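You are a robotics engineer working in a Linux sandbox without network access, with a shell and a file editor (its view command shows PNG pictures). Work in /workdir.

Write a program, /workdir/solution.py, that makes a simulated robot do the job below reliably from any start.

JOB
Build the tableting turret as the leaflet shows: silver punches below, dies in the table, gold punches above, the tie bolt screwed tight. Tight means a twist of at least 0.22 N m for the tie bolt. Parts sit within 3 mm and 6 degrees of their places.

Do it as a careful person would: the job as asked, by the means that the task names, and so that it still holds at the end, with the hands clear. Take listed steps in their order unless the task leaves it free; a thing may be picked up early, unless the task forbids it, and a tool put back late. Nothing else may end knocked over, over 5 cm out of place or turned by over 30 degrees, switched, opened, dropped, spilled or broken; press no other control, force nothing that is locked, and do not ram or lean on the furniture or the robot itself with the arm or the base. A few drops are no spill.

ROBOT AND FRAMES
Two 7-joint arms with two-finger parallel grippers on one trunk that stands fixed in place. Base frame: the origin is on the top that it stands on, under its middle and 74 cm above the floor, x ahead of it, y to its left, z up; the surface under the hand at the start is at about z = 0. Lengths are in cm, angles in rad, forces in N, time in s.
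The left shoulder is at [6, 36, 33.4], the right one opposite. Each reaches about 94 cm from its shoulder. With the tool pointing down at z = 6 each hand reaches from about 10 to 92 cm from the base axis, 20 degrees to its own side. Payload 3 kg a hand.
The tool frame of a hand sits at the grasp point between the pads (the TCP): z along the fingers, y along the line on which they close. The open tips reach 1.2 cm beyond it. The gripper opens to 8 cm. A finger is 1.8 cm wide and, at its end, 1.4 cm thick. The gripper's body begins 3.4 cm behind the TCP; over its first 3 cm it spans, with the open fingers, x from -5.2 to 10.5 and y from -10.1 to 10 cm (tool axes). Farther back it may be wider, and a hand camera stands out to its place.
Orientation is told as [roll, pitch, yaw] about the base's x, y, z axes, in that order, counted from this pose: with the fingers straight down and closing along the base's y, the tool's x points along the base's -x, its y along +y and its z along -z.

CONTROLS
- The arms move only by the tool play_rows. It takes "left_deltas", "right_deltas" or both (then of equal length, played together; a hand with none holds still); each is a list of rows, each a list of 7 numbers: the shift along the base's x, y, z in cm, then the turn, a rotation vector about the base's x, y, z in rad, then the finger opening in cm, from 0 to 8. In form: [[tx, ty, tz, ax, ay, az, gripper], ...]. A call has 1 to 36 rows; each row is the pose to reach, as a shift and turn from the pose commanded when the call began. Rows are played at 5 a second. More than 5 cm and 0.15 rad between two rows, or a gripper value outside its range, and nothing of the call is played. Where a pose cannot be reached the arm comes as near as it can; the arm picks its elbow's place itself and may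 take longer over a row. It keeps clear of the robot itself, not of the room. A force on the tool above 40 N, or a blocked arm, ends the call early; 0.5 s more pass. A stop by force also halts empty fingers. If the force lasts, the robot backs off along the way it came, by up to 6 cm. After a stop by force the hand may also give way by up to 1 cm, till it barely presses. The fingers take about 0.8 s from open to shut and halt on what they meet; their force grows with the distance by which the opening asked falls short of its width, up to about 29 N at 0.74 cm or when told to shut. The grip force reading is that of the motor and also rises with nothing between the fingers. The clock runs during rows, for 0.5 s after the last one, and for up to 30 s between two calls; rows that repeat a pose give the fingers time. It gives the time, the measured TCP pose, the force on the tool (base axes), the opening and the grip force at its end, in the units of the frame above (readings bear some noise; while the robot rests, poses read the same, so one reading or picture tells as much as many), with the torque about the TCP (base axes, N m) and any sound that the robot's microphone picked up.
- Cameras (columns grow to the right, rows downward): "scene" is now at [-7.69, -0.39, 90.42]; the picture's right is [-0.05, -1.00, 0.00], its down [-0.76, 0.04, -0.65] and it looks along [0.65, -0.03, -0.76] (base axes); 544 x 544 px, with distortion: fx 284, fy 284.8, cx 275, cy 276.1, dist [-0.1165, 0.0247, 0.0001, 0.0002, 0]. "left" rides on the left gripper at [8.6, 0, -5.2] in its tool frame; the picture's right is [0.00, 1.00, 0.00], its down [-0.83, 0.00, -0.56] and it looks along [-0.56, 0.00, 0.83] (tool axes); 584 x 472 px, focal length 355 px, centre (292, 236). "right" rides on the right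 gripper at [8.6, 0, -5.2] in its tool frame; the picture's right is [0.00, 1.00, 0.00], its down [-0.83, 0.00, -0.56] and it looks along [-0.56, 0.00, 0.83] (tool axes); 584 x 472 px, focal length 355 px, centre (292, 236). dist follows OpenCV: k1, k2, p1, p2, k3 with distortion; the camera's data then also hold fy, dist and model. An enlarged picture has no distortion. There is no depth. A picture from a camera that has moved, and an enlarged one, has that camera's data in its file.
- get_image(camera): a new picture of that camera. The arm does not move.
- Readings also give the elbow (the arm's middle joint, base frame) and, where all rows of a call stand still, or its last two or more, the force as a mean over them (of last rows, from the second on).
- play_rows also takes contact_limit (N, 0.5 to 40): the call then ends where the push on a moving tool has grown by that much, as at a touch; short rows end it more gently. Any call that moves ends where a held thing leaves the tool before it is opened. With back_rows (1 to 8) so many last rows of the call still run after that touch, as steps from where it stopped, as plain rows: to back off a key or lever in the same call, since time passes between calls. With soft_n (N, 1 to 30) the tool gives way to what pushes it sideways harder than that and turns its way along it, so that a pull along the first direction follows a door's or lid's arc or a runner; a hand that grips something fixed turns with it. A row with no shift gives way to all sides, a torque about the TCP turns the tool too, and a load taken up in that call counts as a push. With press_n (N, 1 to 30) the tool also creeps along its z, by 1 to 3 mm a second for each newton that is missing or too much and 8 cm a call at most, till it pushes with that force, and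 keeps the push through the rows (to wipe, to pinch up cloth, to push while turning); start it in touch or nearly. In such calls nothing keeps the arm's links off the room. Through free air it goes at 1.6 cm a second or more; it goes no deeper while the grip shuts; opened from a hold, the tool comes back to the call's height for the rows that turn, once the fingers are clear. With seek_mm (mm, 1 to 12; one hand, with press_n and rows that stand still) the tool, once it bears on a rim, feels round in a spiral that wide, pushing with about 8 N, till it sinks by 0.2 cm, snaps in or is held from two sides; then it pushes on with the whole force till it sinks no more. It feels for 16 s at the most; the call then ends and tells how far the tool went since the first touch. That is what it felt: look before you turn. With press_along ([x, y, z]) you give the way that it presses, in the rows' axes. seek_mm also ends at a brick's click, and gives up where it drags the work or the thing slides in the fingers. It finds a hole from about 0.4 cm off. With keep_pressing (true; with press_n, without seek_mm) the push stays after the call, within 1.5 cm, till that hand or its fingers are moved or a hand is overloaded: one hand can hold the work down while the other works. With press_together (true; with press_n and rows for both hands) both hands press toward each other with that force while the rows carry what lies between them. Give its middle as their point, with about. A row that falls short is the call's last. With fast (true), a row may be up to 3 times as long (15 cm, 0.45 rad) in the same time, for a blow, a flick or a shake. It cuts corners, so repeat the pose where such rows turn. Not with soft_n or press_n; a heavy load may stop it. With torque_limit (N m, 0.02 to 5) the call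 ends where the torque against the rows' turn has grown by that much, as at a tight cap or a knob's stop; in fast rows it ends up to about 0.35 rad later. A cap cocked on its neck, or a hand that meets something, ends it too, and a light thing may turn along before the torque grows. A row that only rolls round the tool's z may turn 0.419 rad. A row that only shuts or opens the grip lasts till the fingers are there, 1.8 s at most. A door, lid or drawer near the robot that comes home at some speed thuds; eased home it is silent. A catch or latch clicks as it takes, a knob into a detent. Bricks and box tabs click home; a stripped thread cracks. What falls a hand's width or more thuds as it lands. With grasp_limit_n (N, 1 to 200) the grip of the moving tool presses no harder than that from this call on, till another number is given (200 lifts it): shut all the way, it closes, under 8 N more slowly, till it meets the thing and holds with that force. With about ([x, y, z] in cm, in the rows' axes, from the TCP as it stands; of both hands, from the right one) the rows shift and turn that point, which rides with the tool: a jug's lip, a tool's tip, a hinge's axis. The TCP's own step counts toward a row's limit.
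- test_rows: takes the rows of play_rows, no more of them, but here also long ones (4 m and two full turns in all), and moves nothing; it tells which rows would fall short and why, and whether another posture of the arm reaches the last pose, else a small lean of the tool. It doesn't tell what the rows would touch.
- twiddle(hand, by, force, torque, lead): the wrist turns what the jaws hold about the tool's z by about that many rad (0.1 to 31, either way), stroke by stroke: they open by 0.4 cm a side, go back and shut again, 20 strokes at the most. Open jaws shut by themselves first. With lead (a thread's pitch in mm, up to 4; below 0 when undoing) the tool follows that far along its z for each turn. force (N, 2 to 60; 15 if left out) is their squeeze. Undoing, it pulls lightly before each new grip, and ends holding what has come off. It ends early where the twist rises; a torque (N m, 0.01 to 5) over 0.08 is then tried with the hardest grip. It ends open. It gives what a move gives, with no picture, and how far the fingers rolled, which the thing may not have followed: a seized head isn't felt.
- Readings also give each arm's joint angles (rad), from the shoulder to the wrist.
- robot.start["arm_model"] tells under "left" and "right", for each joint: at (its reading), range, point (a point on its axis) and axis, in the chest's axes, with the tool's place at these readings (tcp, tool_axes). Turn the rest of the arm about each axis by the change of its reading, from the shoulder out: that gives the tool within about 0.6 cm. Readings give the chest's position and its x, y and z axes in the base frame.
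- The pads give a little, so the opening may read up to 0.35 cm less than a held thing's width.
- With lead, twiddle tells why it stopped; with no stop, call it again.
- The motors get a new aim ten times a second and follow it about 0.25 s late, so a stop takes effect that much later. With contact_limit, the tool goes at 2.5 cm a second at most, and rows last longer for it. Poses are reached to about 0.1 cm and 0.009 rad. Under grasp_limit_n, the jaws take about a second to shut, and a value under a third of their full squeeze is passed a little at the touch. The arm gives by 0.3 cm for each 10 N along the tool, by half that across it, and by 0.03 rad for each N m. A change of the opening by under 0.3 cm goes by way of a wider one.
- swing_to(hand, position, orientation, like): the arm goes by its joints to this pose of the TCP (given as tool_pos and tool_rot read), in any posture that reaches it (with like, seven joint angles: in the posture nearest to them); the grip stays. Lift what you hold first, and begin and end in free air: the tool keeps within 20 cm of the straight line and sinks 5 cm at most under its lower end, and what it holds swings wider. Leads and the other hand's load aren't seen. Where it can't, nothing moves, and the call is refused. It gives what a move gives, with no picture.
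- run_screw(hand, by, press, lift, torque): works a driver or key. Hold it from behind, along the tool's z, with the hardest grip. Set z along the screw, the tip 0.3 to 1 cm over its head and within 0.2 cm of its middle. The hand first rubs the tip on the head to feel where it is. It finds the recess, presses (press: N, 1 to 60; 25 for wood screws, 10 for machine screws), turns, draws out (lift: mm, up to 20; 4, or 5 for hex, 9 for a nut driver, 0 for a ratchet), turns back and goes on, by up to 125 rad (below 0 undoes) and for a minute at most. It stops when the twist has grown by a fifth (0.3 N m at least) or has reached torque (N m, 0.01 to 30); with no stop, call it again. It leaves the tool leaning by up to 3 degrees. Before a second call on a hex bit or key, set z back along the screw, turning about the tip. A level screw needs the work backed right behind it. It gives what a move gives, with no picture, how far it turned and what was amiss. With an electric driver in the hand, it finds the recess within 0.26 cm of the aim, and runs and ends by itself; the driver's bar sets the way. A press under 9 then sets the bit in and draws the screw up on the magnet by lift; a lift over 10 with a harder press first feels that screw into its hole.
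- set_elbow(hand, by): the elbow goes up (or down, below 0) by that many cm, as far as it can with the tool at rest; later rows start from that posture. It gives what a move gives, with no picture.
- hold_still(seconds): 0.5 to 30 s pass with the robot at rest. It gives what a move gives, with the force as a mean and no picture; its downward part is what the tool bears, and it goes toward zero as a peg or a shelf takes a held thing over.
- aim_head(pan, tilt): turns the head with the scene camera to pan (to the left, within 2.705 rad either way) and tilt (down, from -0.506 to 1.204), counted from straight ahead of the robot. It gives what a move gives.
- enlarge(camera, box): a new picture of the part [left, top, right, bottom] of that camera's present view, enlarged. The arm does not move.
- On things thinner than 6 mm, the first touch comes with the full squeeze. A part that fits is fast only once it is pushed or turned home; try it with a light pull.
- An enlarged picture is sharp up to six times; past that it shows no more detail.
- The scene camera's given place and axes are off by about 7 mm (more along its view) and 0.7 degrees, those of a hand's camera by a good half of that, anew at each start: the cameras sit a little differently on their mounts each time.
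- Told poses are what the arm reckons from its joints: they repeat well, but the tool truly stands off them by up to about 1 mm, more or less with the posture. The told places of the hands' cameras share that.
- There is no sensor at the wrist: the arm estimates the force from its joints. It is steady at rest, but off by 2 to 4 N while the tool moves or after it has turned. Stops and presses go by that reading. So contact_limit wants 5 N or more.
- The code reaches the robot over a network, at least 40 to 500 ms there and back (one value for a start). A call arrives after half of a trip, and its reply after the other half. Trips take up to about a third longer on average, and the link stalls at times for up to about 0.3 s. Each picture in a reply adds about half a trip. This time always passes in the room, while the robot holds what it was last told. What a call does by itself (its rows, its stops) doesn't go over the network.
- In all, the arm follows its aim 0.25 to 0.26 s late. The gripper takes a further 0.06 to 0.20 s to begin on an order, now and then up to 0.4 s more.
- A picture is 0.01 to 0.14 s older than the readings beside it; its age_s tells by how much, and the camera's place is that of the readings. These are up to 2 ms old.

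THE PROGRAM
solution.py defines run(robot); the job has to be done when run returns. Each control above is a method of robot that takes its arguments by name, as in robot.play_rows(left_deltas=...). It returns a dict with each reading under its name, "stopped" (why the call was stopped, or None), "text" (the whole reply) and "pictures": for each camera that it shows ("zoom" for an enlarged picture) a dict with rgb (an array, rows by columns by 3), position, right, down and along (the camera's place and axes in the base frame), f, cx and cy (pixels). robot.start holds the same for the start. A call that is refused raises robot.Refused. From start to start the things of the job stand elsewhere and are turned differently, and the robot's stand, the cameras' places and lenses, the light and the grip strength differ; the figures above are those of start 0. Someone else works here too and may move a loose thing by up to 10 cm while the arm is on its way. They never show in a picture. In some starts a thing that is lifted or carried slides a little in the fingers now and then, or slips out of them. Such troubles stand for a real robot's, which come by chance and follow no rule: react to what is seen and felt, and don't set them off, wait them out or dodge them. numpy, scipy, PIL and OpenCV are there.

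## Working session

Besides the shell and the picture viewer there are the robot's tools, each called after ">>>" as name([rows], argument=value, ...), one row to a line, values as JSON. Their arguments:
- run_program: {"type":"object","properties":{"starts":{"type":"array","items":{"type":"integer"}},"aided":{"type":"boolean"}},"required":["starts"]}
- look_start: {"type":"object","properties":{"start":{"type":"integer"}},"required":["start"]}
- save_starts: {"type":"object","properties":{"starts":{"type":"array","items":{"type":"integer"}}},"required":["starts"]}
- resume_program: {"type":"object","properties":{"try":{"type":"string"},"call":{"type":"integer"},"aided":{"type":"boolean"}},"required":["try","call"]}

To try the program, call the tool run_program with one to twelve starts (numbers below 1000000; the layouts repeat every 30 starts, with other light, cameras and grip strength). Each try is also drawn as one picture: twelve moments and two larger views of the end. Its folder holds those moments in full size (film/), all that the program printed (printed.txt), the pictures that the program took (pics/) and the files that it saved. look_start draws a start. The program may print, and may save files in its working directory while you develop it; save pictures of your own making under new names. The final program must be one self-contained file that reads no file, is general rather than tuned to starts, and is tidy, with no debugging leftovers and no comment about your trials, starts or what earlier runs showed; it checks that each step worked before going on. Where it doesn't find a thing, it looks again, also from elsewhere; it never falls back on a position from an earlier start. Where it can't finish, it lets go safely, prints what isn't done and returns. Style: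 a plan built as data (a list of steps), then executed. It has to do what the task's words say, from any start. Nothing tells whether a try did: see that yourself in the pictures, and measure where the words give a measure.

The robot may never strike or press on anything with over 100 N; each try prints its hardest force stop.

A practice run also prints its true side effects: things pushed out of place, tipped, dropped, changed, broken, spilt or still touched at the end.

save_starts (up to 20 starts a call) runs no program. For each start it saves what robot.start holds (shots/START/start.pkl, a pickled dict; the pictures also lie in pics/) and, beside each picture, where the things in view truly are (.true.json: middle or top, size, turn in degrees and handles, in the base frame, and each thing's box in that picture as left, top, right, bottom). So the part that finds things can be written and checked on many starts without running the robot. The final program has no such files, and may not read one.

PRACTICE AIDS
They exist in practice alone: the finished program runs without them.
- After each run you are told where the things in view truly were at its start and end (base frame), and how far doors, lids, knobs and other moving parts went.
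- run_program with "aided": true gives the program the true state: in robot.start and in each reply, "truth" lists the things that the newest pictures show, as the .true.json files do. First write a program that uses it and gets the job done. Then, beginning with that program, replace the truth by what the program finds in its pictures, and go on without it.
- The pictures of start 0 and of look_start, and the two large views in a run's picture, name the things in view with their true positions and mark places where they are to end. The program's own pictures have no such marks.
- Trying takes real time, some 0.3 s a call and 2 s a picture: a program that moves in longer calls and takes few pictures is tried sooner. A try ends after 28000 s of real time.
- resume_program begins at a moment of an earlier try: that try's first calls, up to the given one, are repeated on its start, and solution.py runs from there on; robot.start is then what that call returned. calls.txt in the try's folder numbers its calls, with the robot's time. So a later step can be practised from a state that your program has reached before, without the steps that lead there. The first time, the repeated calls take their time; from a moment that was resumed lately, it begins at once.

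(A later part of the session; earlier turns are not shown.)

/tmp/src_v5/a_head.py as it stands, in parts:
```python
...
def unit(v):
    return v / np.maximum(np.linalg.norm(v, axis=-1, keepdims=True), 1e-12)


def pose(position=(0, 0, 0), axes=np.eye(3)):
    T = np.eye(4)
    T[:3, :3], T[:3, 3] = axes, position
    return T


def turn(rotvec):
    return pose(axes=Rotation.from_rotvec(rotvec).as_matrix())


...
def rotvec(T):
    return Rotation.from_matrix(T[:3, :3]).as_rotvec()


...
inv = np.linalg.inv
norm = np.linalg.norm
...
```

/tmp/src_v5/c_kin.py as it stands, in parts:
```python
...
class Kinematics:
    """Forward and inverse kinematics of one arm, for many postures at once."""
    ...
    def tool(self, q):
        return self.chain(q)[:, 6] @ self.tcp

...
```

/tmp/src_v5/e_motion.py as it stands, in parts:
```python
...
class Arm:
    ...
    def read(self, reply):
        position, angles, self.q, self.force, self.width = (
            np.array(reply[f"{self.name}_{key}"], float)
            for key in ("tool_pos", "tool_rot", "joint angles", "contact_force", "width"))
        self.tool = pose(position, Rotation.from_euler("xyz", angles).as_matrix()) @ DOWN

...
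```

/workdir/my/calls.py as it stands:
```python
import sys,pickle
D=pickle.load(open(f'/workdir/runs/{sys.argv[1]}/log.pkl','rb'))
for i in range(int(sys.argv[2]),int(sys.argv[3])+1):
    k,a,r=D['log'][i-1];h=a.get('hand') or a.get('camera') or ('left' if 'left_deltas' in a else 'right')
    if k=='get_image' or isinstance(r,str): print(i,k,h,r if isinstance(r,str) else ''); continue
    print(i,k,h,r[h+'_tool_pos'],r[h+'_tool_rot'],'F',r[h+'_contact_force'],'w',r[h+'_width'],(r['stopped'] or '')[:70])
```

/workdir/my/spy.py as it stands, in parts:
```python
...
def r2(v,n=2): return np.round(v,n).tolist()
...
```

```bash
cd /workdir; ls runs/030_start71 runs/030_start71/film | head -40; cat src/b_things.py
```

```text
runs/030_start71:
calls.txt
debug.txt
film
film.png
log.pkl
pics
printed.txt
solution.py
states.pkl

runs/030_start71/film:
00_0s.png
01_63s.png
02_128s.png
03_189s.png
04_263s.png
05_414s.png
06_602s.png
07_856s.png
08_1232s.png
09_1447s.png
10_1703s.png
11_1990s.png
# ---------------------------------------------------------------- the things of the job

PITCH_RADIUS = 3.8          # the four stations stand on this circle
RACK_PITCH = 5.5
PUNCH_LENGTH = 13.34
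SLOT_FLOOR, TRAY_FLOOR = 0.8, 0.4
STATIONS = [PITCH_RADIUS * np.array([np.cos(a), np.sin(a), 0]) for a in around(4)]


@dataclass(eq=False)
class Kind:
    """The shape of a thing, and the edges by which it is found."""
    name: str
    face: float                 # height of the face that shows best from above
    period: float = 0.0         # turn about z after which it looks the same; 0 if it is round
    stack: tuple = ()           # round sections: radius, bottom, top
    boxes: tuple = ()           # square sections: pose, half sizes
    rings: tuple = ()           # round edges: x, y, z, radius
    corners: tuple = ()         # a closed run of straight edges
    sides: tuple = ()           # round sections whose outline shows
    pockets: tuple = ()         # round edges through which one can look a little way down
    tipped: object = None       # the kind whose edges it shows when it does not stand upright
    hue: str = "grey"
    grid: float = 0.14          # cell size for searching

    def __post_init__(self):
        points, ways = [np.empty((0, 3))], [np.empty((0, 3))]
        for x, y, z, radius in self.rings:
            a = around(int(20 + 10 * radius))
            points.append(np.c_[x + radius * np.cos(a), y + radius * np.sin(a), z + 0 * a])
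            ways.append(np.c_[-np.sin(a), np.cos(a), 0 * a])
        for a, b in zip(self.corners, np.roll(self.corners, -1, axis=0)):
            points.append(np.linspace(a, b, int(norm(b - a) * 2.5))[1:-1])
            ways.append(unit(b - a) + 0 * points[-1])
        self.points, self.ways = np.vstack(points), np.vstack(ways)
        self.height = self.stack[-1][2] if self.stack else self.face
        self.radius = max([0] + [r for r, _, _ in self.stack] + [norm(T[:3, 3]) + norm(half) for T, half in self.boxes])
        self.size = np.hypot(self.radius, self.height / 2)
        self.balls = np.array([ball for section in self.stack for ball in fill(*section)]).reshape(-1, 4)


def fill(radius, bottom, top):
    """Balls (x, y, z, radius) that stand for a round section."""
    r = min(radius, (top - bottom) / 2)
    return [((radius - r) * np.cos(a), (radius - r) * np.sin(a), z, r)
            for z in np.linspace(bottom + r, top - r, int(np.ceil((top - bottom - 2 * r) / 1.3 + 0.99)))
            for a in around(1 if r == radius else int(4 + 2 * radius))]


def stations(z, radius):
    return tuple((x, y, z, radius) for x, y, _ in STATIONS)


def block(name, length, width, height, floor=None, **more):
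    """A square block; given the height of a floor, a tray with a rim."""
    half = np.array([length, width, height]) / 2
    corners = [(x * half[0], y * half[1], height) for x, y in ((1, 1), (-1, 1), (-1, -1), (1, -1))]
    boxes = [(pose(), np.r_[half[:2], floor or height])]
    for way in (X, -X, Y, -Y) if floor else ():
        boxes.append((pose((half - 0.2) * way + half * Z), np.where(way, 0.2, half)))
    return Kind(name, height, boxes=tuple(boxes), corners=corners, grid=0.3, **more)


BASE = Kind("turret base", 3.6, QUARTER, grid=0.2,
            stack=((7.5, 0, 1.2), (5.8, 1.2, 3.6), (1.5, 3.6, 12.44), (1.2, 12.44, 13.14)),
            rings=((0, 0, 1.2, 7.37), (0, 0, 3.6, 5.75), (0, 0, 12.44, 1.5), (0, 0, 13.14, 0.54))
            + stations(3.6, 1.42))
TABLE = Kind("die table", 3.0, QUARTER, grid=0.2,
             stack=((5.8, 0, 3.0), (1.5, 3.0, 7.0), (1.2, 7.0, 7.7)),
             rings=((0, 0, 3.0, 5.75), (0, 0, 7.0, 1.46), (0, 0, 7.65, 0.49)) + stations(3.0, 1.6),
             pockets=stations(3.0, 1.5))
GUIDE = Kind("punch guide", 2.2, QUARTER, hue="blue", grid=0.2,
             stack=((5.4, 0, 2.2), (1.5, 2.2, 4.4)),
             rings=((0, 0, 2.2, 5.36), (0, 0, 4.4, 1.46), (0, 0, 4.35, 0.48)) + stations(2.15, 1.05))
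LOWER = Kind("lower punch", PUNCH_LENGTH,
             stack=((1.25, 0, 0.7), (0.95, 0.7, 10.4), (0.55, 10.4, PUNCH_LENGTH)),
             rings=((0, 0, PUNCH_LENGTH - 0.05, 0.5), (0, 0, 0.3, 1.25)),
             sides=((0.96, 1.2, 9.8), (0.55, 11.0, 13.2)))
UPPER = Kind("upper punch", PUNCH_LENGTH, hue="gold",
             stack=((0.55, 0, 2.6), (0.95, 2.6, 12.6), (1.25, 12.6, PUNCH_LENGTH)),
             rings=((0, 0, PUNCH_LENGTH - 0.08, 1.2), (0, 0, 0.03, 0.53)),
             sides=((0.96, 3.4, 12.1), (0.55, 0.2, 2.0)))
TIPPED_DIE = Kind("tipped die", 2.22, rings=tuple((0, 0, z, radius) for z in (0, 2.22) for radius in (1.46, 0.57)),
                  sides=3 * ((1.51, 0.2, 2.0),))
DIE = Kind("ring die", 2.22, tipped=TIPPED_DIE, grid=0.12,
           stack=((1.51, 0, 2.22),), rings=((0, 0, 2.22, 1.46), (0, 0, 2.22, 0.57)), sides=((1.51, 0.2, 2.0),))
DIE_BORE = Kind("bore of a die", 2.22, rings=((0, 0, 2.22, 0.57),))
DIE_FACE = Kind("even face of a die", 2.22, rings=((0, 0, 2.22, 0.95), (0, 0, 2.22, 1.1)))
BOLT = Kind("tie bolt", 13.7, grid=0.18,
            stack=((0.4, 0, 11.25), (1.08, 11.25, 11.9), (1.8, 11.9, 13.7)),
            rings=((0, 0, 13.65, 1.72), (0, 0, 11.95, 1.72), (0, 0, 11.25, 1.05), (0, 0, 11.2, 0.4), (0, 0, 0, 0.3)),
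            sides=((0.37, 0.2, 11.2), (1.75, 12.0, 13.6)))
PLATES, RODS = (BASE, TABLE, GUIDE), (LOWER, UPPER, BOLT)
LOWER_SLOTS = (np.arange(4) - 1.5) * RACK_PITCH
UPPER_SLOTS, BOLT_SLOT = (np.arange(4) - 2) * RACK_PITCH, 2 * RACK_PITCH
LOWER_RACK = block("lower punch block", 22.4, 6.5, 3.0, period=np.pi,
                   rings=tuple((x, 0, 3.0, 1.42) for x in LOWER_SLOTS))
UPPER_RACK = block("upper punch block", 27.8, 6.5, 5.35, period=2 * np.pi, hue="grey or gold",
                   rings=tuple((x, 0, 5.35, 1.08) for x in UPPER_SLOTS) + ((BOLT_SLOT, 0, 5.35, 0.52),))
TRAY = block("tray", 14.0, 13.0, 1.0, TRAY_FLOOR, period=np.pi, hue="blue")
LEAFLET = Kind("leaflet", 0.0, 2 * np.pi, grid=0.5,
               corners=((-21, 0, 0), (21, 0, 0), (21, 15, 26.4), (-21, 15, 26.4)),
               boxes=((pose((0, 9.24, 12.21)) @ turn(1.054 * X), np.array([21, 15.2, 2])),))
BEHIND_LEAFLET = Kind("what the leaflet hides", 0.0, boxes=((pose((0, 20, 12)), np.array([17, 5, 12])),
                                                            (pose((0, 32, 13)), np.array([27, 8, 13]))))
UNSEEN = Kind("what has not been seen yet", 0.0, boxes=((pose((62, 0, -20)), np.array([46, 56, 20])),))
POLE = Kind("head pole", 0.0, stack=((5.2, 0, 5),),
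            boxes=((pose((-4, 0, 7)), np.array([9.5, 3.8, 3])),
                   (pose((-5, 0, 50)) @ turn(-0.056 * Y), np.array([3.4, 3.4, 48]))))
PEDESTAL = Kind("arm pedestal", 0.0, stack=((10.2, 0, 14), (9, 14, 39)),
                boxes=((pose((-5, 0, 0)), np.array([9, 11, 3])), (pose((-6, 0, 5)), np.array([8, 10, 5]))))


@dataclass(frozen=True)
class Seat:
    """Where a kind of part goes in the turret."""
    height: float               # of its underside
    guide: Kind                 # the plate whose hole or spigot it meets first
    depth: float                # how far it goes on from there
    count: int = 1


SEATS = {LOWER: Seat(1.2, BASE, 2.4, 4), TABLE: Seat(12.44, BASE, 2.2), DIE: Seat(13.22, TABLE, 2.22, 4),
         GUIDE: Seat(19.44, TABLE, 0.7), BOLT: Seat(13.0, GUIDE, 10.85), UPPER: Seat(14.54, GUIDE, 7.1, 4)}
SLOTS = {LOWER: (LOWER_RACK, LOWER_SLOTS), UPPER: (UPPER_RACK, UPPER_SLOTS), BOLT: (UPPER_RACK, [BOLT_SLOT])}
STOCK = {LOWER_RACK: LOWER, UPPER_RACK: UPPER}


@dataclass(eq=False)
class Place:
    """Where a part may rest: in a hole of a host, or on the bench."""
    offset: np.ndarray
    host: object = None         # the turret base or a rack
    depth: float = 0.0          # how far the part goes in

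    @property
    def pose(self):
        return self.host.pose @ self.offset if self.host else self.offset


@dataclass(eq=False)
class Thing:
    kind: Kind
    pose: np.ndarray
    place: Place = None         # the hole that it sits in
    support: float = 0.0        # how well the last pictures bore it out, up to 1
    losses: int = 0             # how often it had to be found again

    @property
    def host(self):
        return self.place and self.place.host

    @property
    def middle(self):
        return apply(self.pose, [self.kind.height / 2 * Z])[0]

    @property
    def upright(self):
        return lean(self.pose) < 0.35

    def edges(self, eye):
        """Points on the edges and outline that may show from the eye, and the edges' directions."""
        kind = self.kind if self.upright else self.kind.tipped or self.kind
        points, ways = [kind.points], [kind.ways]
        to_eye = apply(inv(self.pose), [eye])[0] * [1, 1, 0]
        for radius, bottom, top in kind.sides:
            share = radius / max(norm(to_eye), 1e-6)
            if share < 0.5:
                heights = np.linspace(bottom, top, int(4 + 4 * (top - bottom)))[:, None] * Z
                for side in np.array([-1, 1]) * np.sqrt(1 - share ** 2):
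                    points.append(heights + radius * (share * unit(to_eye) + side * np.cross(Z, unit(to_eye))))
                    ways.append(Z + 0 * heights)
        return apply(self.pose, np.vstack(points)), np.vstack(ways) @ self.pose[:3, :3].T

    def hides(self, points, eye, grow):
        """Which points lie behind this thing, grown by so much, as seen from the eye."""
        back = inv(self.pose)
        hidden = np.zeros(len(points), bool)
        start = apply(back, points)
        way = apply(back, [eye]) - start + 1e-9
        for *centre, radius in self.kind.pockets if grow > 0 else ():
            mouth = start + way * (centre[2] + 2 * grow - start[:, 2:]).clip(0) / way[:, 2:]
            inside = np.maximum(norm(start - centre, axis=1), norm(mouth - centre, axis=1)) < radius
            start[inside] = mouth[inside]
        a, b = (way[:, :2] ** 2).sum(1), (start[:, :2] * way[:, :2]).sum(1)
        for radius, bottom, top in self.kind.stack:
            root = np.sqrt(np.maximum(0, b * b - a * ((start[:, :2] ** 2).sum(1) - (radius + grow) ** 2)))
            ends = (np.array([[bottom - grow], [top + grow]]) - start[:, 2]) / way[:, 2]
            leaves = np.minimum((-b + root) / a, ends.max(0)).clip(None, 1)
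            hidden |= np.maximum((-b - root) / a, ends.min(0)).clip(0) < leaves
        for place, half in self.kind.boxes:
            start = apply(inv(place) @ back, points)
            way = apply(inv(place) @ back, [eye]) - start + 1e-9
            ends = (np.array([-half - grow, half + grow])[:, None] - start) / way
            hidden |= ends.min(0).max(1).clip(0) < ends.max(0).min(1).clip(None, 1)
        return hidden

    def distance(self, points):
        """Signed distance of points from the thing's surface."""
        local = apply(inv(self.pose), points)
        away = np.hypot(local[..., 0], local[..., 1])
        outs = [np.stack([away - r, np.abs(local[..., 2] - (a + b) / 2) - (b - a) / 2], -1)
                for r, a, b in self.kind.stack]
        outs += [np.abs(apply(inv(place), local)) - half for place, half in self.kind.boxes]
        return np.min([norm(out.clip(0), axis=-1) + out.max(-1).clip(None, 0) for out in outs], axis=0)


def slots(rack, kind):
    return [Place(pose((x, 0, SLOT_FLOOR)), rack, rack.kind.face - SLOT_FLOOR) for x in SLOTS[kind][1]]


def deviation(thing, other_pose):
    """How far the ends and the rim of a part are from where they would be in the other pose."""
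    miss = inv(other_pose) @ thing.pose
    ends = np.array([0 * Z, thing.kind.height * Z])
    spin = abs(wrap(heading(miss), thing.kind.period)) if thing.kind.period else 0
    return max(*norm(apply(miss, ends) - ends, axis=1), PITCH_RADIUS * spin, 6 * lean(miss))


def lying(kind):
    """The pose in which a rod or a die rests on its side, its middle over the origin."""
    rims = np.array([(radius, z) for radius, bottom, top in kind.stack for z in (bottom, top)])
    slopes = np.linspace(-0.2, 0.2, 401)[:, None]
    heights = (rims[:, 0] * np.cos(slopes) - (rims[:, 1] - kind.height / 2) * np.sin(slopes)).max(1)
    return pose(heights.min() * Z) @ turn((QUARTER - slopes[heights.argmin(), 0]) * Y) @ pose(-kind.height / 2 * Z)
```

```bash
cd /workdir; export OMP_NUM_THREADS=1 OPENBLAS_NUM_THREADS=1; cat my/refused.py; python my/refused.py 030_start64 030_start78; python my/calls.py 030_start78 186 200 | cut -c1-330; python my/calls.py 030_start64 207 216 | cut -c1-330
```

```text
exec(open('/workdir/my/st.py').read())
for run in sys.argv[1:]:
    D=pickle.load(open(f'/workdir/runs/{run}/log.pkl','rb'));S=states(run);st=D['start']
    for i,(k,a,r) in enumerate(D['log']):
        if isinstance(r,str):
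            j=state_after(S,i+1);arm=[x for x in j.arms if x.name==a['hand']][0];h=arm.name
            q=np.linspace(st[h+'_joint angles'],a['like'],9);T=arm.kinematics.tool(q)[:,:3,3];bow=T-np.linspace(T[0],T[-1],9)
            print(run,i+1,h,'from',st[h+'_tool_pos'],st[h+'_joint angles'],'to',r2(a['position']),r2(a['like']),'bow',r2(norm(bow,axis=1).max()),r2(bow[:,2].min()),'other',st[arm.other.name+'_tool_pos'])
        elif 'left_width' in r: st=r
030_start64 211 right from [93.06, -27.18, 5.73] [-0.11, 1.358, 0.407, 0.85, -1.384, 0.452, -1.904] to [71.34, -25.91, 31.81] [0.22, 1.01, 0.21, 0.56, -0.57, 2.18, -0.63] bow 8.46 -1.14 other [40.0, 51.99, 44.97]
030_start78 191 right from [72.17, -18.86, 35.37] [0.328, 0.848, 0.005, 0.7, -0.237, 1.96, -0.574] to [70.34, -8.43, 24.87] [0.28, 0.75, 0.01, 1.17, 0.43, 1.52, 0.9] bow 1.2 -1.03 other [40.02, 52.0, 45.02]
030_start78 194 right from [70.73, -17.39, 33.36] [0.319, 0.855, 0.009, 0.728, -0.133, 1.983, -0.29] to [77.48, -16.0, 5.69] [0.19, 0.95, 0.0, 1.37, 0.71, 0.85, 1.27] bow 4.65 -1.14 other [40.02, 52.0, 45.03]
186 play_rows right [91.5, -29.2, 2.66] [0.0, 0.523, 3.14] F [2.5, 0.8, 0.1] w 4.4 
187 play_rows right [91.5, -29.19, 2.68] [0.002, 0.525, 3.142] F [2.0, 0.3, -0.1] w 2.9 
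188 play_rows right [91.51, -29.23, 5.63] [0.0, 0.524, 3.14] F [1.0, -0.3, -1.0] w 2.9 
189 swing_to right [89.75, -25.11, 14.74] [-0.012, 0.52, 2.449] F [0.9, -0.4, -0.9] w 2.9 
190 swing_to right [72.17, -18.86, 35.37] [-0.006, 0.431, 0.855] F [-0.9, 1.0, -2.0] w 2.9 
191 swing_to right it found no way there; nothing moved
192 play_rows right [71.99, -18.9, 37.5] [-0.009, 0.429, 0.855] F [0.9, 1.0, -1.1] w 2.9 
193 swing_to right [70.73, -17.39, 33.36] [-0.005, 0.442, 0.586] F [0.0, 1.0, -0.6] w 2.9 
194 swing_to right it found no way there; nothing moved
195 play_rows right [70.47, -17.45, 36.3] [-0.007, 0.436, 0.588] F [1.8, 0.1, -0.3] w 2.9 
196 swing_to right [49.47, -42.09, 5.68] [0.0, 0.524, 0.004] F [0.6, 1.8, -2.3] w 2.9 
197 get_image right 
198 play_rows right [49.56, -42.04, 4.28] [0.0, 0.524, 0.005] F [-0.5, 0.1, -2.3] w 2.9 
199 play_rows right [49.53, -42.07, 2.73] [0.0, 0.524, 0.005] F [2.8, 0.3, 0.1] w 2.9 stopped in row 10 (right hand): the force on the tool changed by as mu
200 play_rows right [49.52, -42.07, 2.72] [0.0, 0.524, 0.005] F [2.6, -0.6, 0.0] w 4.4 
207 play_rows right [90.33, -26.42, 5.56] [-0.004, 0.782, 2.878] F [0.5, -0.1, -1.4] w 4.43 
208 play_rows right [93.09, -27.17, 2.73] [-0.004, 0.784, 2.878] F [0.8, -0.5, 0.9] w 4.43 
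209 play_rows right [93.07, -27.14, 2.75] [-0.004, 0.785, 2.878] F [0.1, -0.5, 0.1] w 2.91 
210 play_rows right [93.06, -27.18, 5.73] [-0.003, 0.783, 2.878] F [1.6, 1.3, -2.0] w 2.91 
211 swing_to right it found no way there; nothing moved
212 play_rows right [93.04, -27.15, 8.77] [-0.003, 0.783, 2.878] F [1.9, -2.7, -1.5] w 2.91 
213 swing_to right [71.09, -41.65, 9.8] [-0.002, 0.771, 1.347] F [0.2, -2.4, 0.6] w 2.91 
214 swing_to right [51.46, -45.99, 5.7] [-0.002, 0.784, -0.26] F [-2.7, -7.0, 2.9] w 2.91 
215 get_image right 
216 play_rows right [51.46, -45.98, 4.39] [-0.004, 0.784, -0.262] F [-2.9, -4.1, 3.5] w 2.91 
```

```bash
cd /workdir; export OMP_NUM_THREADS=1 OPENBLAS_NUM_THREADS=1; cat > /tmp/a.py <<'E'
exec(open('/workdir/my/st.py').read())
import glob,os
rows=[]
for run in sorted(os.path.basename(p) for p in glob.glob('/workdir/runs/0[23]*')):
    try: D=pickle.load(open(f'/workdir/runs/{run}/log.pkl','rb'))
    except Exception as e: continue
    st=D['start']
    if 'arm_model' not in st: continue
    K={h:Kinematics(st['arm_model'][h],st['chest position']) for h in('left','right')}
    for i,(k,a,r) in enumerate(D['log']):
        if k=='swing_to':
            h=a['hand'];q0=np.array(st[h+'_joint angles']);q1=np.array(a['like'])
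            T=K[h].tool(np.linspace(q0,q1,11)); 
            rows.append((run,i+1,h,isinstance(r,str),q0,q1,T,st[h+'_width'],st[h+'_grip_force'], None if isinstance(r,str) else r['time']-st['time']))
        if not isinstance(r,str) and 'left_width' in r: st=r
    del D
pickle.dump(rows,open('/tmp/swings.pkl','wb'))
print(len(rows))
for r in rows:
    if r[3]: print(r[0],r[1],r[2],r2(r[4]),r2(r[5]),r2(r[6][0,:3,3],0),r2(r[6][-1,:3,3],0),r[7],r[8])
E
python /tmp/a.py
```

```text
5203
023_start3 189 left [0.27, 0.72, 0.02, 0.94, -0.28, 1.86, -0.63] [-0.31, 0.7, 0.0, 1.31, 0.55, 1.26, 1.23] [72.0, 23.0, 35.0] [77.0, 50.0, 24.0] 2.93 25.9
029_start54 185 left [-2.01, 0.7, 1.09, 2.73, -0.86, 1.48, 0.41] [-2.56, 1.11, 1.49, 2.86, -1.15, 1.49, 0.69] [15.0, 50.0, 6.0] [21.0, 50.0, 9.0] 4.41 0.2
029_start54 186 left [-2.01, 0.7, 1.09, 2.73, -0.86, 1.48, 0.41] [-2.56, 1.11, 1.49, 2.86, -1.15, 1.49, 0.69] [15.0, 50.0, 6.0] [21.0, 50.0, 9.0] 4.41 0.2
029_start54 187 left [-2.01, 0.7, 1.09, 2.73, -0.86, 1.48, 0.41] [-2.66, 1.11, 1.47, 2.86, -1.11, 1.44, 0.82] [15.0, 50.0, 6.0] [21.0, 51.0, 9.0] 4.41 0.2
029_start54 188 left [-2.01, 0.7, 1.09, 2.73, -0.86, 1.48, 0.41] [-2.56, 1.11, 1.49, 2.86, -1.15, 1.49, 0.69] [15.0, 50.0, 6.0] [21.0, 50.0, 9.0] 4.41 0.2
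029_start54 189 left [-2.01, 0.7, 1.09, 2.73, -0.86, 1.48, 0.41] [-2.56, 1.11, 1.49, 2.86, -1.15, 1.49, 0.69] [15.0, 50.0, 6.0] [21.0, 50.0, 9.0] 4.41 0.2
029_start54 190 left [-2.01, 0.7, 1.09, 2.73, -0.86, 1.48, 0.41] [-2.66, 1.11, 1.47, 2.86, -1.11, 1.44, 0.82] [15.0, 50.0, 6.0] [21.0, 51.0, 9.0] 4.41 0.2
030_start64 211 right [-0.11, 1.36, 0.41, 0.85, -1.38, 0.45, -1.9] [0.22, 1.01, 0.21, 0.56, -0.57, 2.18, -0.63] [93.0, -27.0, 6.0] [71.0, -26.0, 32.0] 2.91 29.0
030_start78 191 right [0.33, 0.85, 0.0, 0.7, -0.24, 1.96, -0.57] [0.28, 0.75, 0.01, 1.17, 0.43, 1.52, 0.9] [72.0, -19.0, 35.0] [70.0, -8.0, 25.0] 2.9 33.9
030_start78 194 right [0.32, 0.86, 0.01, 0.73, -0.13, 1.98, -0.29] [0.19, 0.95, 0.0, 1.37, 0.71, 0.85, 1.27] [71.0, -17.0, 33.0] [77.0, -16.0, 6.0] 2.9 34.0
```

```bash
cd /workdir; export OMP_NUM_THREADS=1 OPENBLAS_NUM_THREADS=1; cat > /tmp/a.py <<'E'
exec(open('/workdir/my/st.py').read())
rows=pickle.load(open('/tmp/swings.pkl','rb'))
out=[]
for r in rows:
    if r[8]<8: continue
    T=r[6]; ups=T[:,2,:3]
    dev=norm(ups-unit(np.linspace(ups[0],ups[-1],len(T))),axis=1).max()
    z=T[:,:3,2]
    zdev=np.degrees(np.arccos(np.clip(z@z[0],-1,1))); 
    tilt=np.degrees(np.arccos(-z[:,2]))
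    tot=np.degrees(norm(rotvec(T[-1]@inv(T[0]))))
    out.append((r[3],r[0],r[1],round(dev,3),round(float(norm(ups-ups[0],axis=1).max()),3),round(float(norm(ups[-1]-ups[0])),3),r2([tilt[0],tilt.min(),tilt.max(),tilt[-1]],0),round(tot),r[7],r2([r[4][3],r[5][3]]),r[9] and round(r[9],1)))
out.sort(key=lambda o:-o[3])
print(len(out))
for i,o in enumerate(out):
    if i<45 or o[0]: print(i,o)
E
python /tmp/a.py
```

```text
1336
0 (False, '023_start27', 127, np.float64(0.381), 0.706, 0.679, [40.0, 0.0, 40.0, 0.0], 163, 2.97, [1.14, 1.5], 5.3)
1 (False, '023_start3', 315, np.float64(0.368), 1.083, 1.083, [9.0, 8.0, 57.0, 57.0], 79, 3.5, [2.24, 2.15], 4.3)
2 (False, '023_start27', 128, np.float64(0.346), 0.759, 0.759, [0.0, 0.0, 45.0, 45.0], 97, 2.97, [1.49, 1.34], 3.9)
3 (False, '023_start27', 409, np.float64(0.308), 0.655, 0.632, [43.0, 6.0, 43.0, 7.0], 83, 0.66, [1.38, 1.26], 3.8)
4 (False, '023_start27', 493, np.float64(0.307), 0.648, 0.624, [43.0, 6.0, 43.0, 7.0], 84, 0.66, [1.39, 1.26], 3.8)
5 (False, '023_start27', 352, np.float64(0.306), 0.649, 0.625, [43.0, 6.0, 43.0, 7.0], 83, 0.66, [1.38, 1.26], 3.8)
6 (False, '023_start27', 380, np.float64(0.306), 0.646, 0.621, [43.0, 6.0, 43.0, 7.0], 84, 0.66, [1.38, 1.25], 3.8)
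7 (False, '023_start27', 465, np.float64(0.303), 0.643, 0.618, [43.0, 6.0, 43.0, 7.0], 83, 0.66, [1.39, 1.26], 3.8)
8 (False, '023_start27', 437, np.float64(0.301), 0.641, 0.618, [43.0, 6.0, 43.0, 7.0], 83, 0.66, [1.39, 1.26], 3.8)
9 (False, '023_start27', 272, np.float64(0.299), 0.338, 0.08, [30.0, 11.0, 30.0, 25.0], 157, 2.9, [1.02, 1.49], 4.9)
10 (False, '023_start27', 422, np.float64(0.292), 0.625, 0.625, [7.0, 6.0, 43.0, 43.0], 82, 0.66, [1.26, 1.35], 3.9)
11 (False, '023_start27', 450, np.float64(0.292), 0.628, 0.628, [7.0, 6.0, 43.0, 43.0], 82, 0.66, [1.26, 1.35], 4.1)
12 (False, '023_start27', 478, np.float64(0.292), 0.627, 0.627, [7.0, 6.0, 43.0, 43.0], 81, 0.66, [1.26, 1.35], 4.0)
13 (False, '023_start27', 365, np.float64(0.29), 0.628, 0.628, [7.0, 6.0, 43.0, 43.0], 81, 0.66, [1.26, 1.34], 4.0)
14 (False, '023_start27', 393, np.float64(0.29), 0.629, 0.629, [7.0, 6.0, 43.0, 43.0], 81, 0.66, [1.26, 1.34], 3.9)
15 (False, '025_start10', 267, np.float64(0.282), 0.964, 0.964, [45.0, 24.0, 45.0, 24.0], 109, 0.0, [2.04, 2.15], 4.5)
16 (False, '023_start28', 126, np.float64(0.27), 0.272, 0.005, [30.0, 14.0, 30.0, 30.0], 69, 1.06, [0.89, 1.84], 3.8)
17 (False, '023_start27', 338, np.float64(0.251), 0.684, 0.684, [7.0, 7.0, 47.0, 47.0], 82, 0.66, [1.08, 1.33], 3.6)
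18 (False, '023_start3', 188, np.float64(0.247), 0.279, 0.065, [30.0, 14.0, 30.0, 26.0], 159, 2.93, [1.13, 0.95], 4.2)
19 (False, '025_start10', 248, np.float64(0.247), 0.544, 0.544, [0.0, 0.0, 32.0, 32.0], 137, 0.0, [2.33, 2.41], 3.5)
20 (False, '025_start10', 255, np.float64(0.23), 0.738, 0.738, [24.0, 24.0, 24.0, 24.0], 106, 0.0, [2.22, 2.48], 4.4)
21 (False, '023_start27', 351, np.float64(0.223), 0.823, 0.823, [91.0, 43.0, 91.0, 43.0], 72, 0.66, [1.28, 1.38], 2.9)
22 (False, '023_start27', 436, np.float64(0.218), 0.816, 0.816, [90.0, 43.0, 90.0, 43.0], 71, 0.66, [1.29, 1.39], 2.9)
23 (True, '023_start3', 189, np.float64(0.217), 0.188, 0.062, [26.0, 16.0, 30.0, 30.0], 151, 2.93, [0.94, 1.31], None)
24 (False, '023_start1', 147, np.float64(0.216), 0.261, 0.261, [15.0, 0.0, 18.0, 0.0], 62, 2.92, [2.44, 1.84], 3.5)
25 (False, '023_start27', 273, np.float64(0.216), 0.185, 0.079, [25.0, 17.0, 30.0, 30.0], 159, 2.9, [1.5, 2.64], 3.4)
26 (False, '028_start37', 424, np.float64(0.199), 0.731, 0.731, [32.0, 32.0, 75.0, 75.0], 65, 3.5, [1.12, 1.13], 2.3)
27 (False, '030_start72', 228, np.float64(0.198), 0.66, 0.66, [8.0, 8.0, 30.0, 30.0], 97, 3.48, [2.52, 2.2], 2.6)
28 (False, '029_start33', 243, np.float64(0.197), 0.721, 0.721, [33.0, 33.0, 75.0, 75.0], 58, 3.48, [1.7, 1.42], 2.7)
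29 (False, '026_start86', 261, np.float64(0.194), 0.969, 0.969, [24.0, 24.0, 45.0, 45.0], 58, 0.0, [2.14, 1.93], 3.4)
30 (False, '029_start30', 228, np.float64(0.193), 0.573, 0.573, [15.0, 15.0, 48.0, 48.0], 67, 0.66, [1.85, 1.51], 3.0)
31 (False, '030_start78', 266, np.float64(0.193), 0.639, 0.639, [8.0, 8.0, 29.0, 29.0], 104, 3.52, [2.48, 2.09], 2.6)
32 (False, '026_start47', 283, np.float64(0.192), 0.753, 0.753, [31.0, 31.0, 75.0, 75.0], 103, 3.51, [2.01, 2.22], 2.6)
33 (True, '030_start78', 194, np.float64(0.192), 0.166, 0.082, [25.0, 19.0, 30.0, 30.0], 124, 2.9, [0.73, 1.37], None)
34 (False, '025_start1', 233, np.float64(0.189), 0.185, 0.008, [30.0, 19.0, 30.0, 30.0], 139, 2.92, [1.36, 1.89], 3.4)
35 (False, '026_start59', 205, np.float64(0.189), 0.185, 0.007, [30.0, 19.0, 30.0, 30.0], 65, 2.92, [1.01, 1.77], 3.3)
36 (False, '027_start35', 275, np.float64(0.189), 0.685, 0.685, [25.0, 25.0, 64.0, 64.0], 104, 1.84, [1.16, 1.45], 3.3)
37 (False, '030_start60', 228, np.float64(0.188), 0.576, 0.576, [15.0, 15.0, 48.0, 48.0], 66, 0.66, [1.86, 1.53], 2.8)
38 (False, '030_start45', 240, np.float64(0.187), 0.586, 0.586, [2.0, 2.0, 34.0, 34.0], 86, 3.49, [2.09, 1.82], 2.5)
39 (False, '026_start86', 224, np.float64(0.186), 0.776, 0.776, [15.0, 11.0, 40.0, 40.0], 60, 0.0, [2.47, 2.42], 3.0)
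40 (False, '023_start27', 126, np.float64(0.184), 0.257, 0.16, [45.0, 32.0, 45.0, 40.0], 52, 2.97, [0.76, 1.15], 3.9)
41 (False, '030_start64', 311, np.float64(0.183), 0.696, 0.696, [17.0, 17.0, 35.0, 35.0], 91, 0.68, [1.29, 1.2], 3.9)
42 (False, '029_start57', 237, np.float64(0.181), 0.796, 0.796, [3.0, 3.0, 49.0, 49.0], 69, 3.46, [2.17, 1.43], 2.9)
43 (False, '029_start44', 211, np.float64(0.18), 0.179, 0.003, [15.0, 5.0, 15.0, 15.0], 140, 2.89, [2.35, 2.44], 4.2)
44 (False, '026_start68', 252, np.float64(0.177), 0.8, 0.8, [15.0, 15.0, 51.0, 51.0], 73, 0.68, [0.84, 0.93], 2.6)
94 (True, '030_start78', 191, np.float64(0.136), 0.1, 0.086, [25.0, 19.0, 30.0, 30.0], 90, 2.9, [0.7, 1.17], None)
100 (True, '030_start64', 211, np.float64(0.133), 0.179, 0.086, [45.0, 36.0, 45.0, 40.0], 117, 2.91, [0.85, 0.56], None)/tmp/a.py:10: RuntimeWarning: invalid value encountered in arccos
  tilt=np.degrees(np.arccos(-z[:,2]))
```

```bash
cd /workdir; export OMP_NUM_THREADS=1 OPENBLAS_NUM_THREADS=1; cat > /tmp/a.py <<'E'
exec(open('/workdir/my/st.py').read())
rows=pickle.load(open('/tmp/swings.pkl','rb'))
out=[]
for r in rows:
    if r[8]<8: continue
    T=r[6]; ups=T[:,2,:3]
    sh=np.array([6,36 if r[2]=='left' else -36,33.4])
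    v=rotvec(T[-1]@inv(T[0]))
    def wrist(P):
        w=P[:3,3]-21*P[:3,2]-sh; 
        # joint 6 axis centre lies 8.8 cm off the tool axis
        z=P[:3,2]; al=w@z; pe=norm(w-al*z)
        return np.hypot(al,pe-8.8)
    C=[pose(T[0,:3,3]+s*(T[-1,:3,3]-T[0,:3,3]),(turn(s*v)@T[0])[:3,:3]) for s in np.linspace(0,1,11)]
    L=[pose(t[:3,3],c[:3,:3]) for t,c in zip(T,C)]
    out.append((r[3],r[0],r[1],r2(max(map(wrist,C)),1),r2(max(map(wrist,L)),1),r2(max(map(wrist,T)),1),round(float(norm(ups-ups[0],axis=1).max()),3),round(float(norm(ups[-1]-ups[0])),3),round(np.degrees(norm(v))),r[7],r[9] and round(r[9],1)))
out.sort(key=lambda o:-o[4])
for i,o in enumerate(out):
    if i<30 or o[0]: print(i,o)
E
python /tmp/a.py
```

```text
0 (True, '030_start78', 191, 73.2, 73.2, 71.6, 0.1, 0.086, 90, 2.9, None)
1 (True, '030_start78', 194, 72.0, 73.0, 71.5, 0.166, 0.082, 124, 2.9, None)
2 (True, '023_start3', 189, 72.5, 72.9, 70.1, 0.188, 0.062, 151, 2.93, None)
3 (False, '030_start64', 195, 72.3, 72.4, 69.7, 0.141, 0.005, 149, 2.94, 4.4)
4 (False, '030_start78', 193, 72.1, 72.2, 72.1, 0.016, 0.016, 15, 2.9, 1.7)
5 (False, '030_start78', 196, 72.2, 72.2, 72.2, 0.087, 0.087, 34, 2.9, 4.3)
6 (True, '030_start64', 211, 72.0, 72.1, 72.0, 0.179, 0.086, 117, 2.91, None)
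7 (False, '030_start78', 190, 71.6, 72.0, 71.6, 0.157, 0.09, 92, 2.9, 4.0)
8 (False, '023_start27', 189, 71.9, 71.9, 71.9, 0.008, 0.008, 17, 2.94, 1.9)
9 (False, '026_start68', 320, 71.7, 71.7, 71.7, 0.001, 0.001, 17, 1.85, 1.4)
10 (False, '027_start32', 266, 71.6, 71.6, 70.6, 0.544, 0.544, 72, 3.48, 2.5)
11 (False, '028_start37', 466, 71.6, 71.6, 71.6, 0.003, 0.003, 21, 1.85, 2.1)
12 (False, '030_start60', 287, 71.6, 71.6, 71.6, 0.006, 0.006, 14, 1.87, 1.3)
13 (False, '023_start27', 164, 71.4, 71.4, 71.4, 0.015, 0.015, 38, 2.94, 2.9)
14 (False, '029_start33', 143, 71.4, 71.4, 71.4, 0.004, 0.004, 12, 2.93, 1.5)
15 (False, '029_start33', 331, 71.3, 71.3, 71.3, 0.002, 0.0, 56, 1.86, 2.4)
16 (False, '023_start28', 143, 71.2, 71.2, 71.2, 0.002, 0.002, 16, 2.97, 1.1)
17 (False, '028_start37', 262, 71.2, 71.2, 71.2, 0.439, 0.439, 26, 2.91, 1.5)
18 (False, '029_start41', 58, 71.2, 71.2, 71.2, 0.001, 0.001, 11, 1.08, 2.4)
19 (False, '029_start41', 59, 71.2, 71.2, 71.2, 0.003, 0.003, 22, 1.08, 1.2)
20 (False, '029_start57', 295, 71.2, 71.2, 71.2, 0.03, 0.003, 35, 2.48, 2.5)
21 (False, '030_start46', 274, 71.2, 71.2, 71.2, 0.008, 0.002, 32, 1.85, 1.9)
22 (False, '029_start34', 62, 71.1, 71.1, 71.1, 0.003, 0.002, 9, 1.07, 2.9)
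23 (False, '028_start42', 88, 71.0, 71.0, 71.0, 0.005, 0.005, 23, 1.09, 1.7)
24 (False, '029_start57', 135, 71.0, 71.0, 71.0, 0.002, 0.002, 15, 2.9, 1.6)
25 (False, '030_start72', 88, 71.0, 71.0, 71.0, 0.006, 0.006, 22, 1.08, 1.6)
26 (False, '023_start27', 154, 70.9, 70.9, 70.9, 0.004, 0.003, 14, 2.97, 1.9)
27 (False, '028_start39', 88, 70.9, 70.9, 70.9, 0.003, 0.003, 21, 1.07, 1.8)
28 (False, '029_start41', 62, 70.9, 70.9, 70.9, 0.008, 0.008, 22, 1.08, 1.8)
29 (False, '023_start27', 190, 70.8, 70.8, 70.8, 0.011, 0.011, 17, 2.94, 2.1)
```

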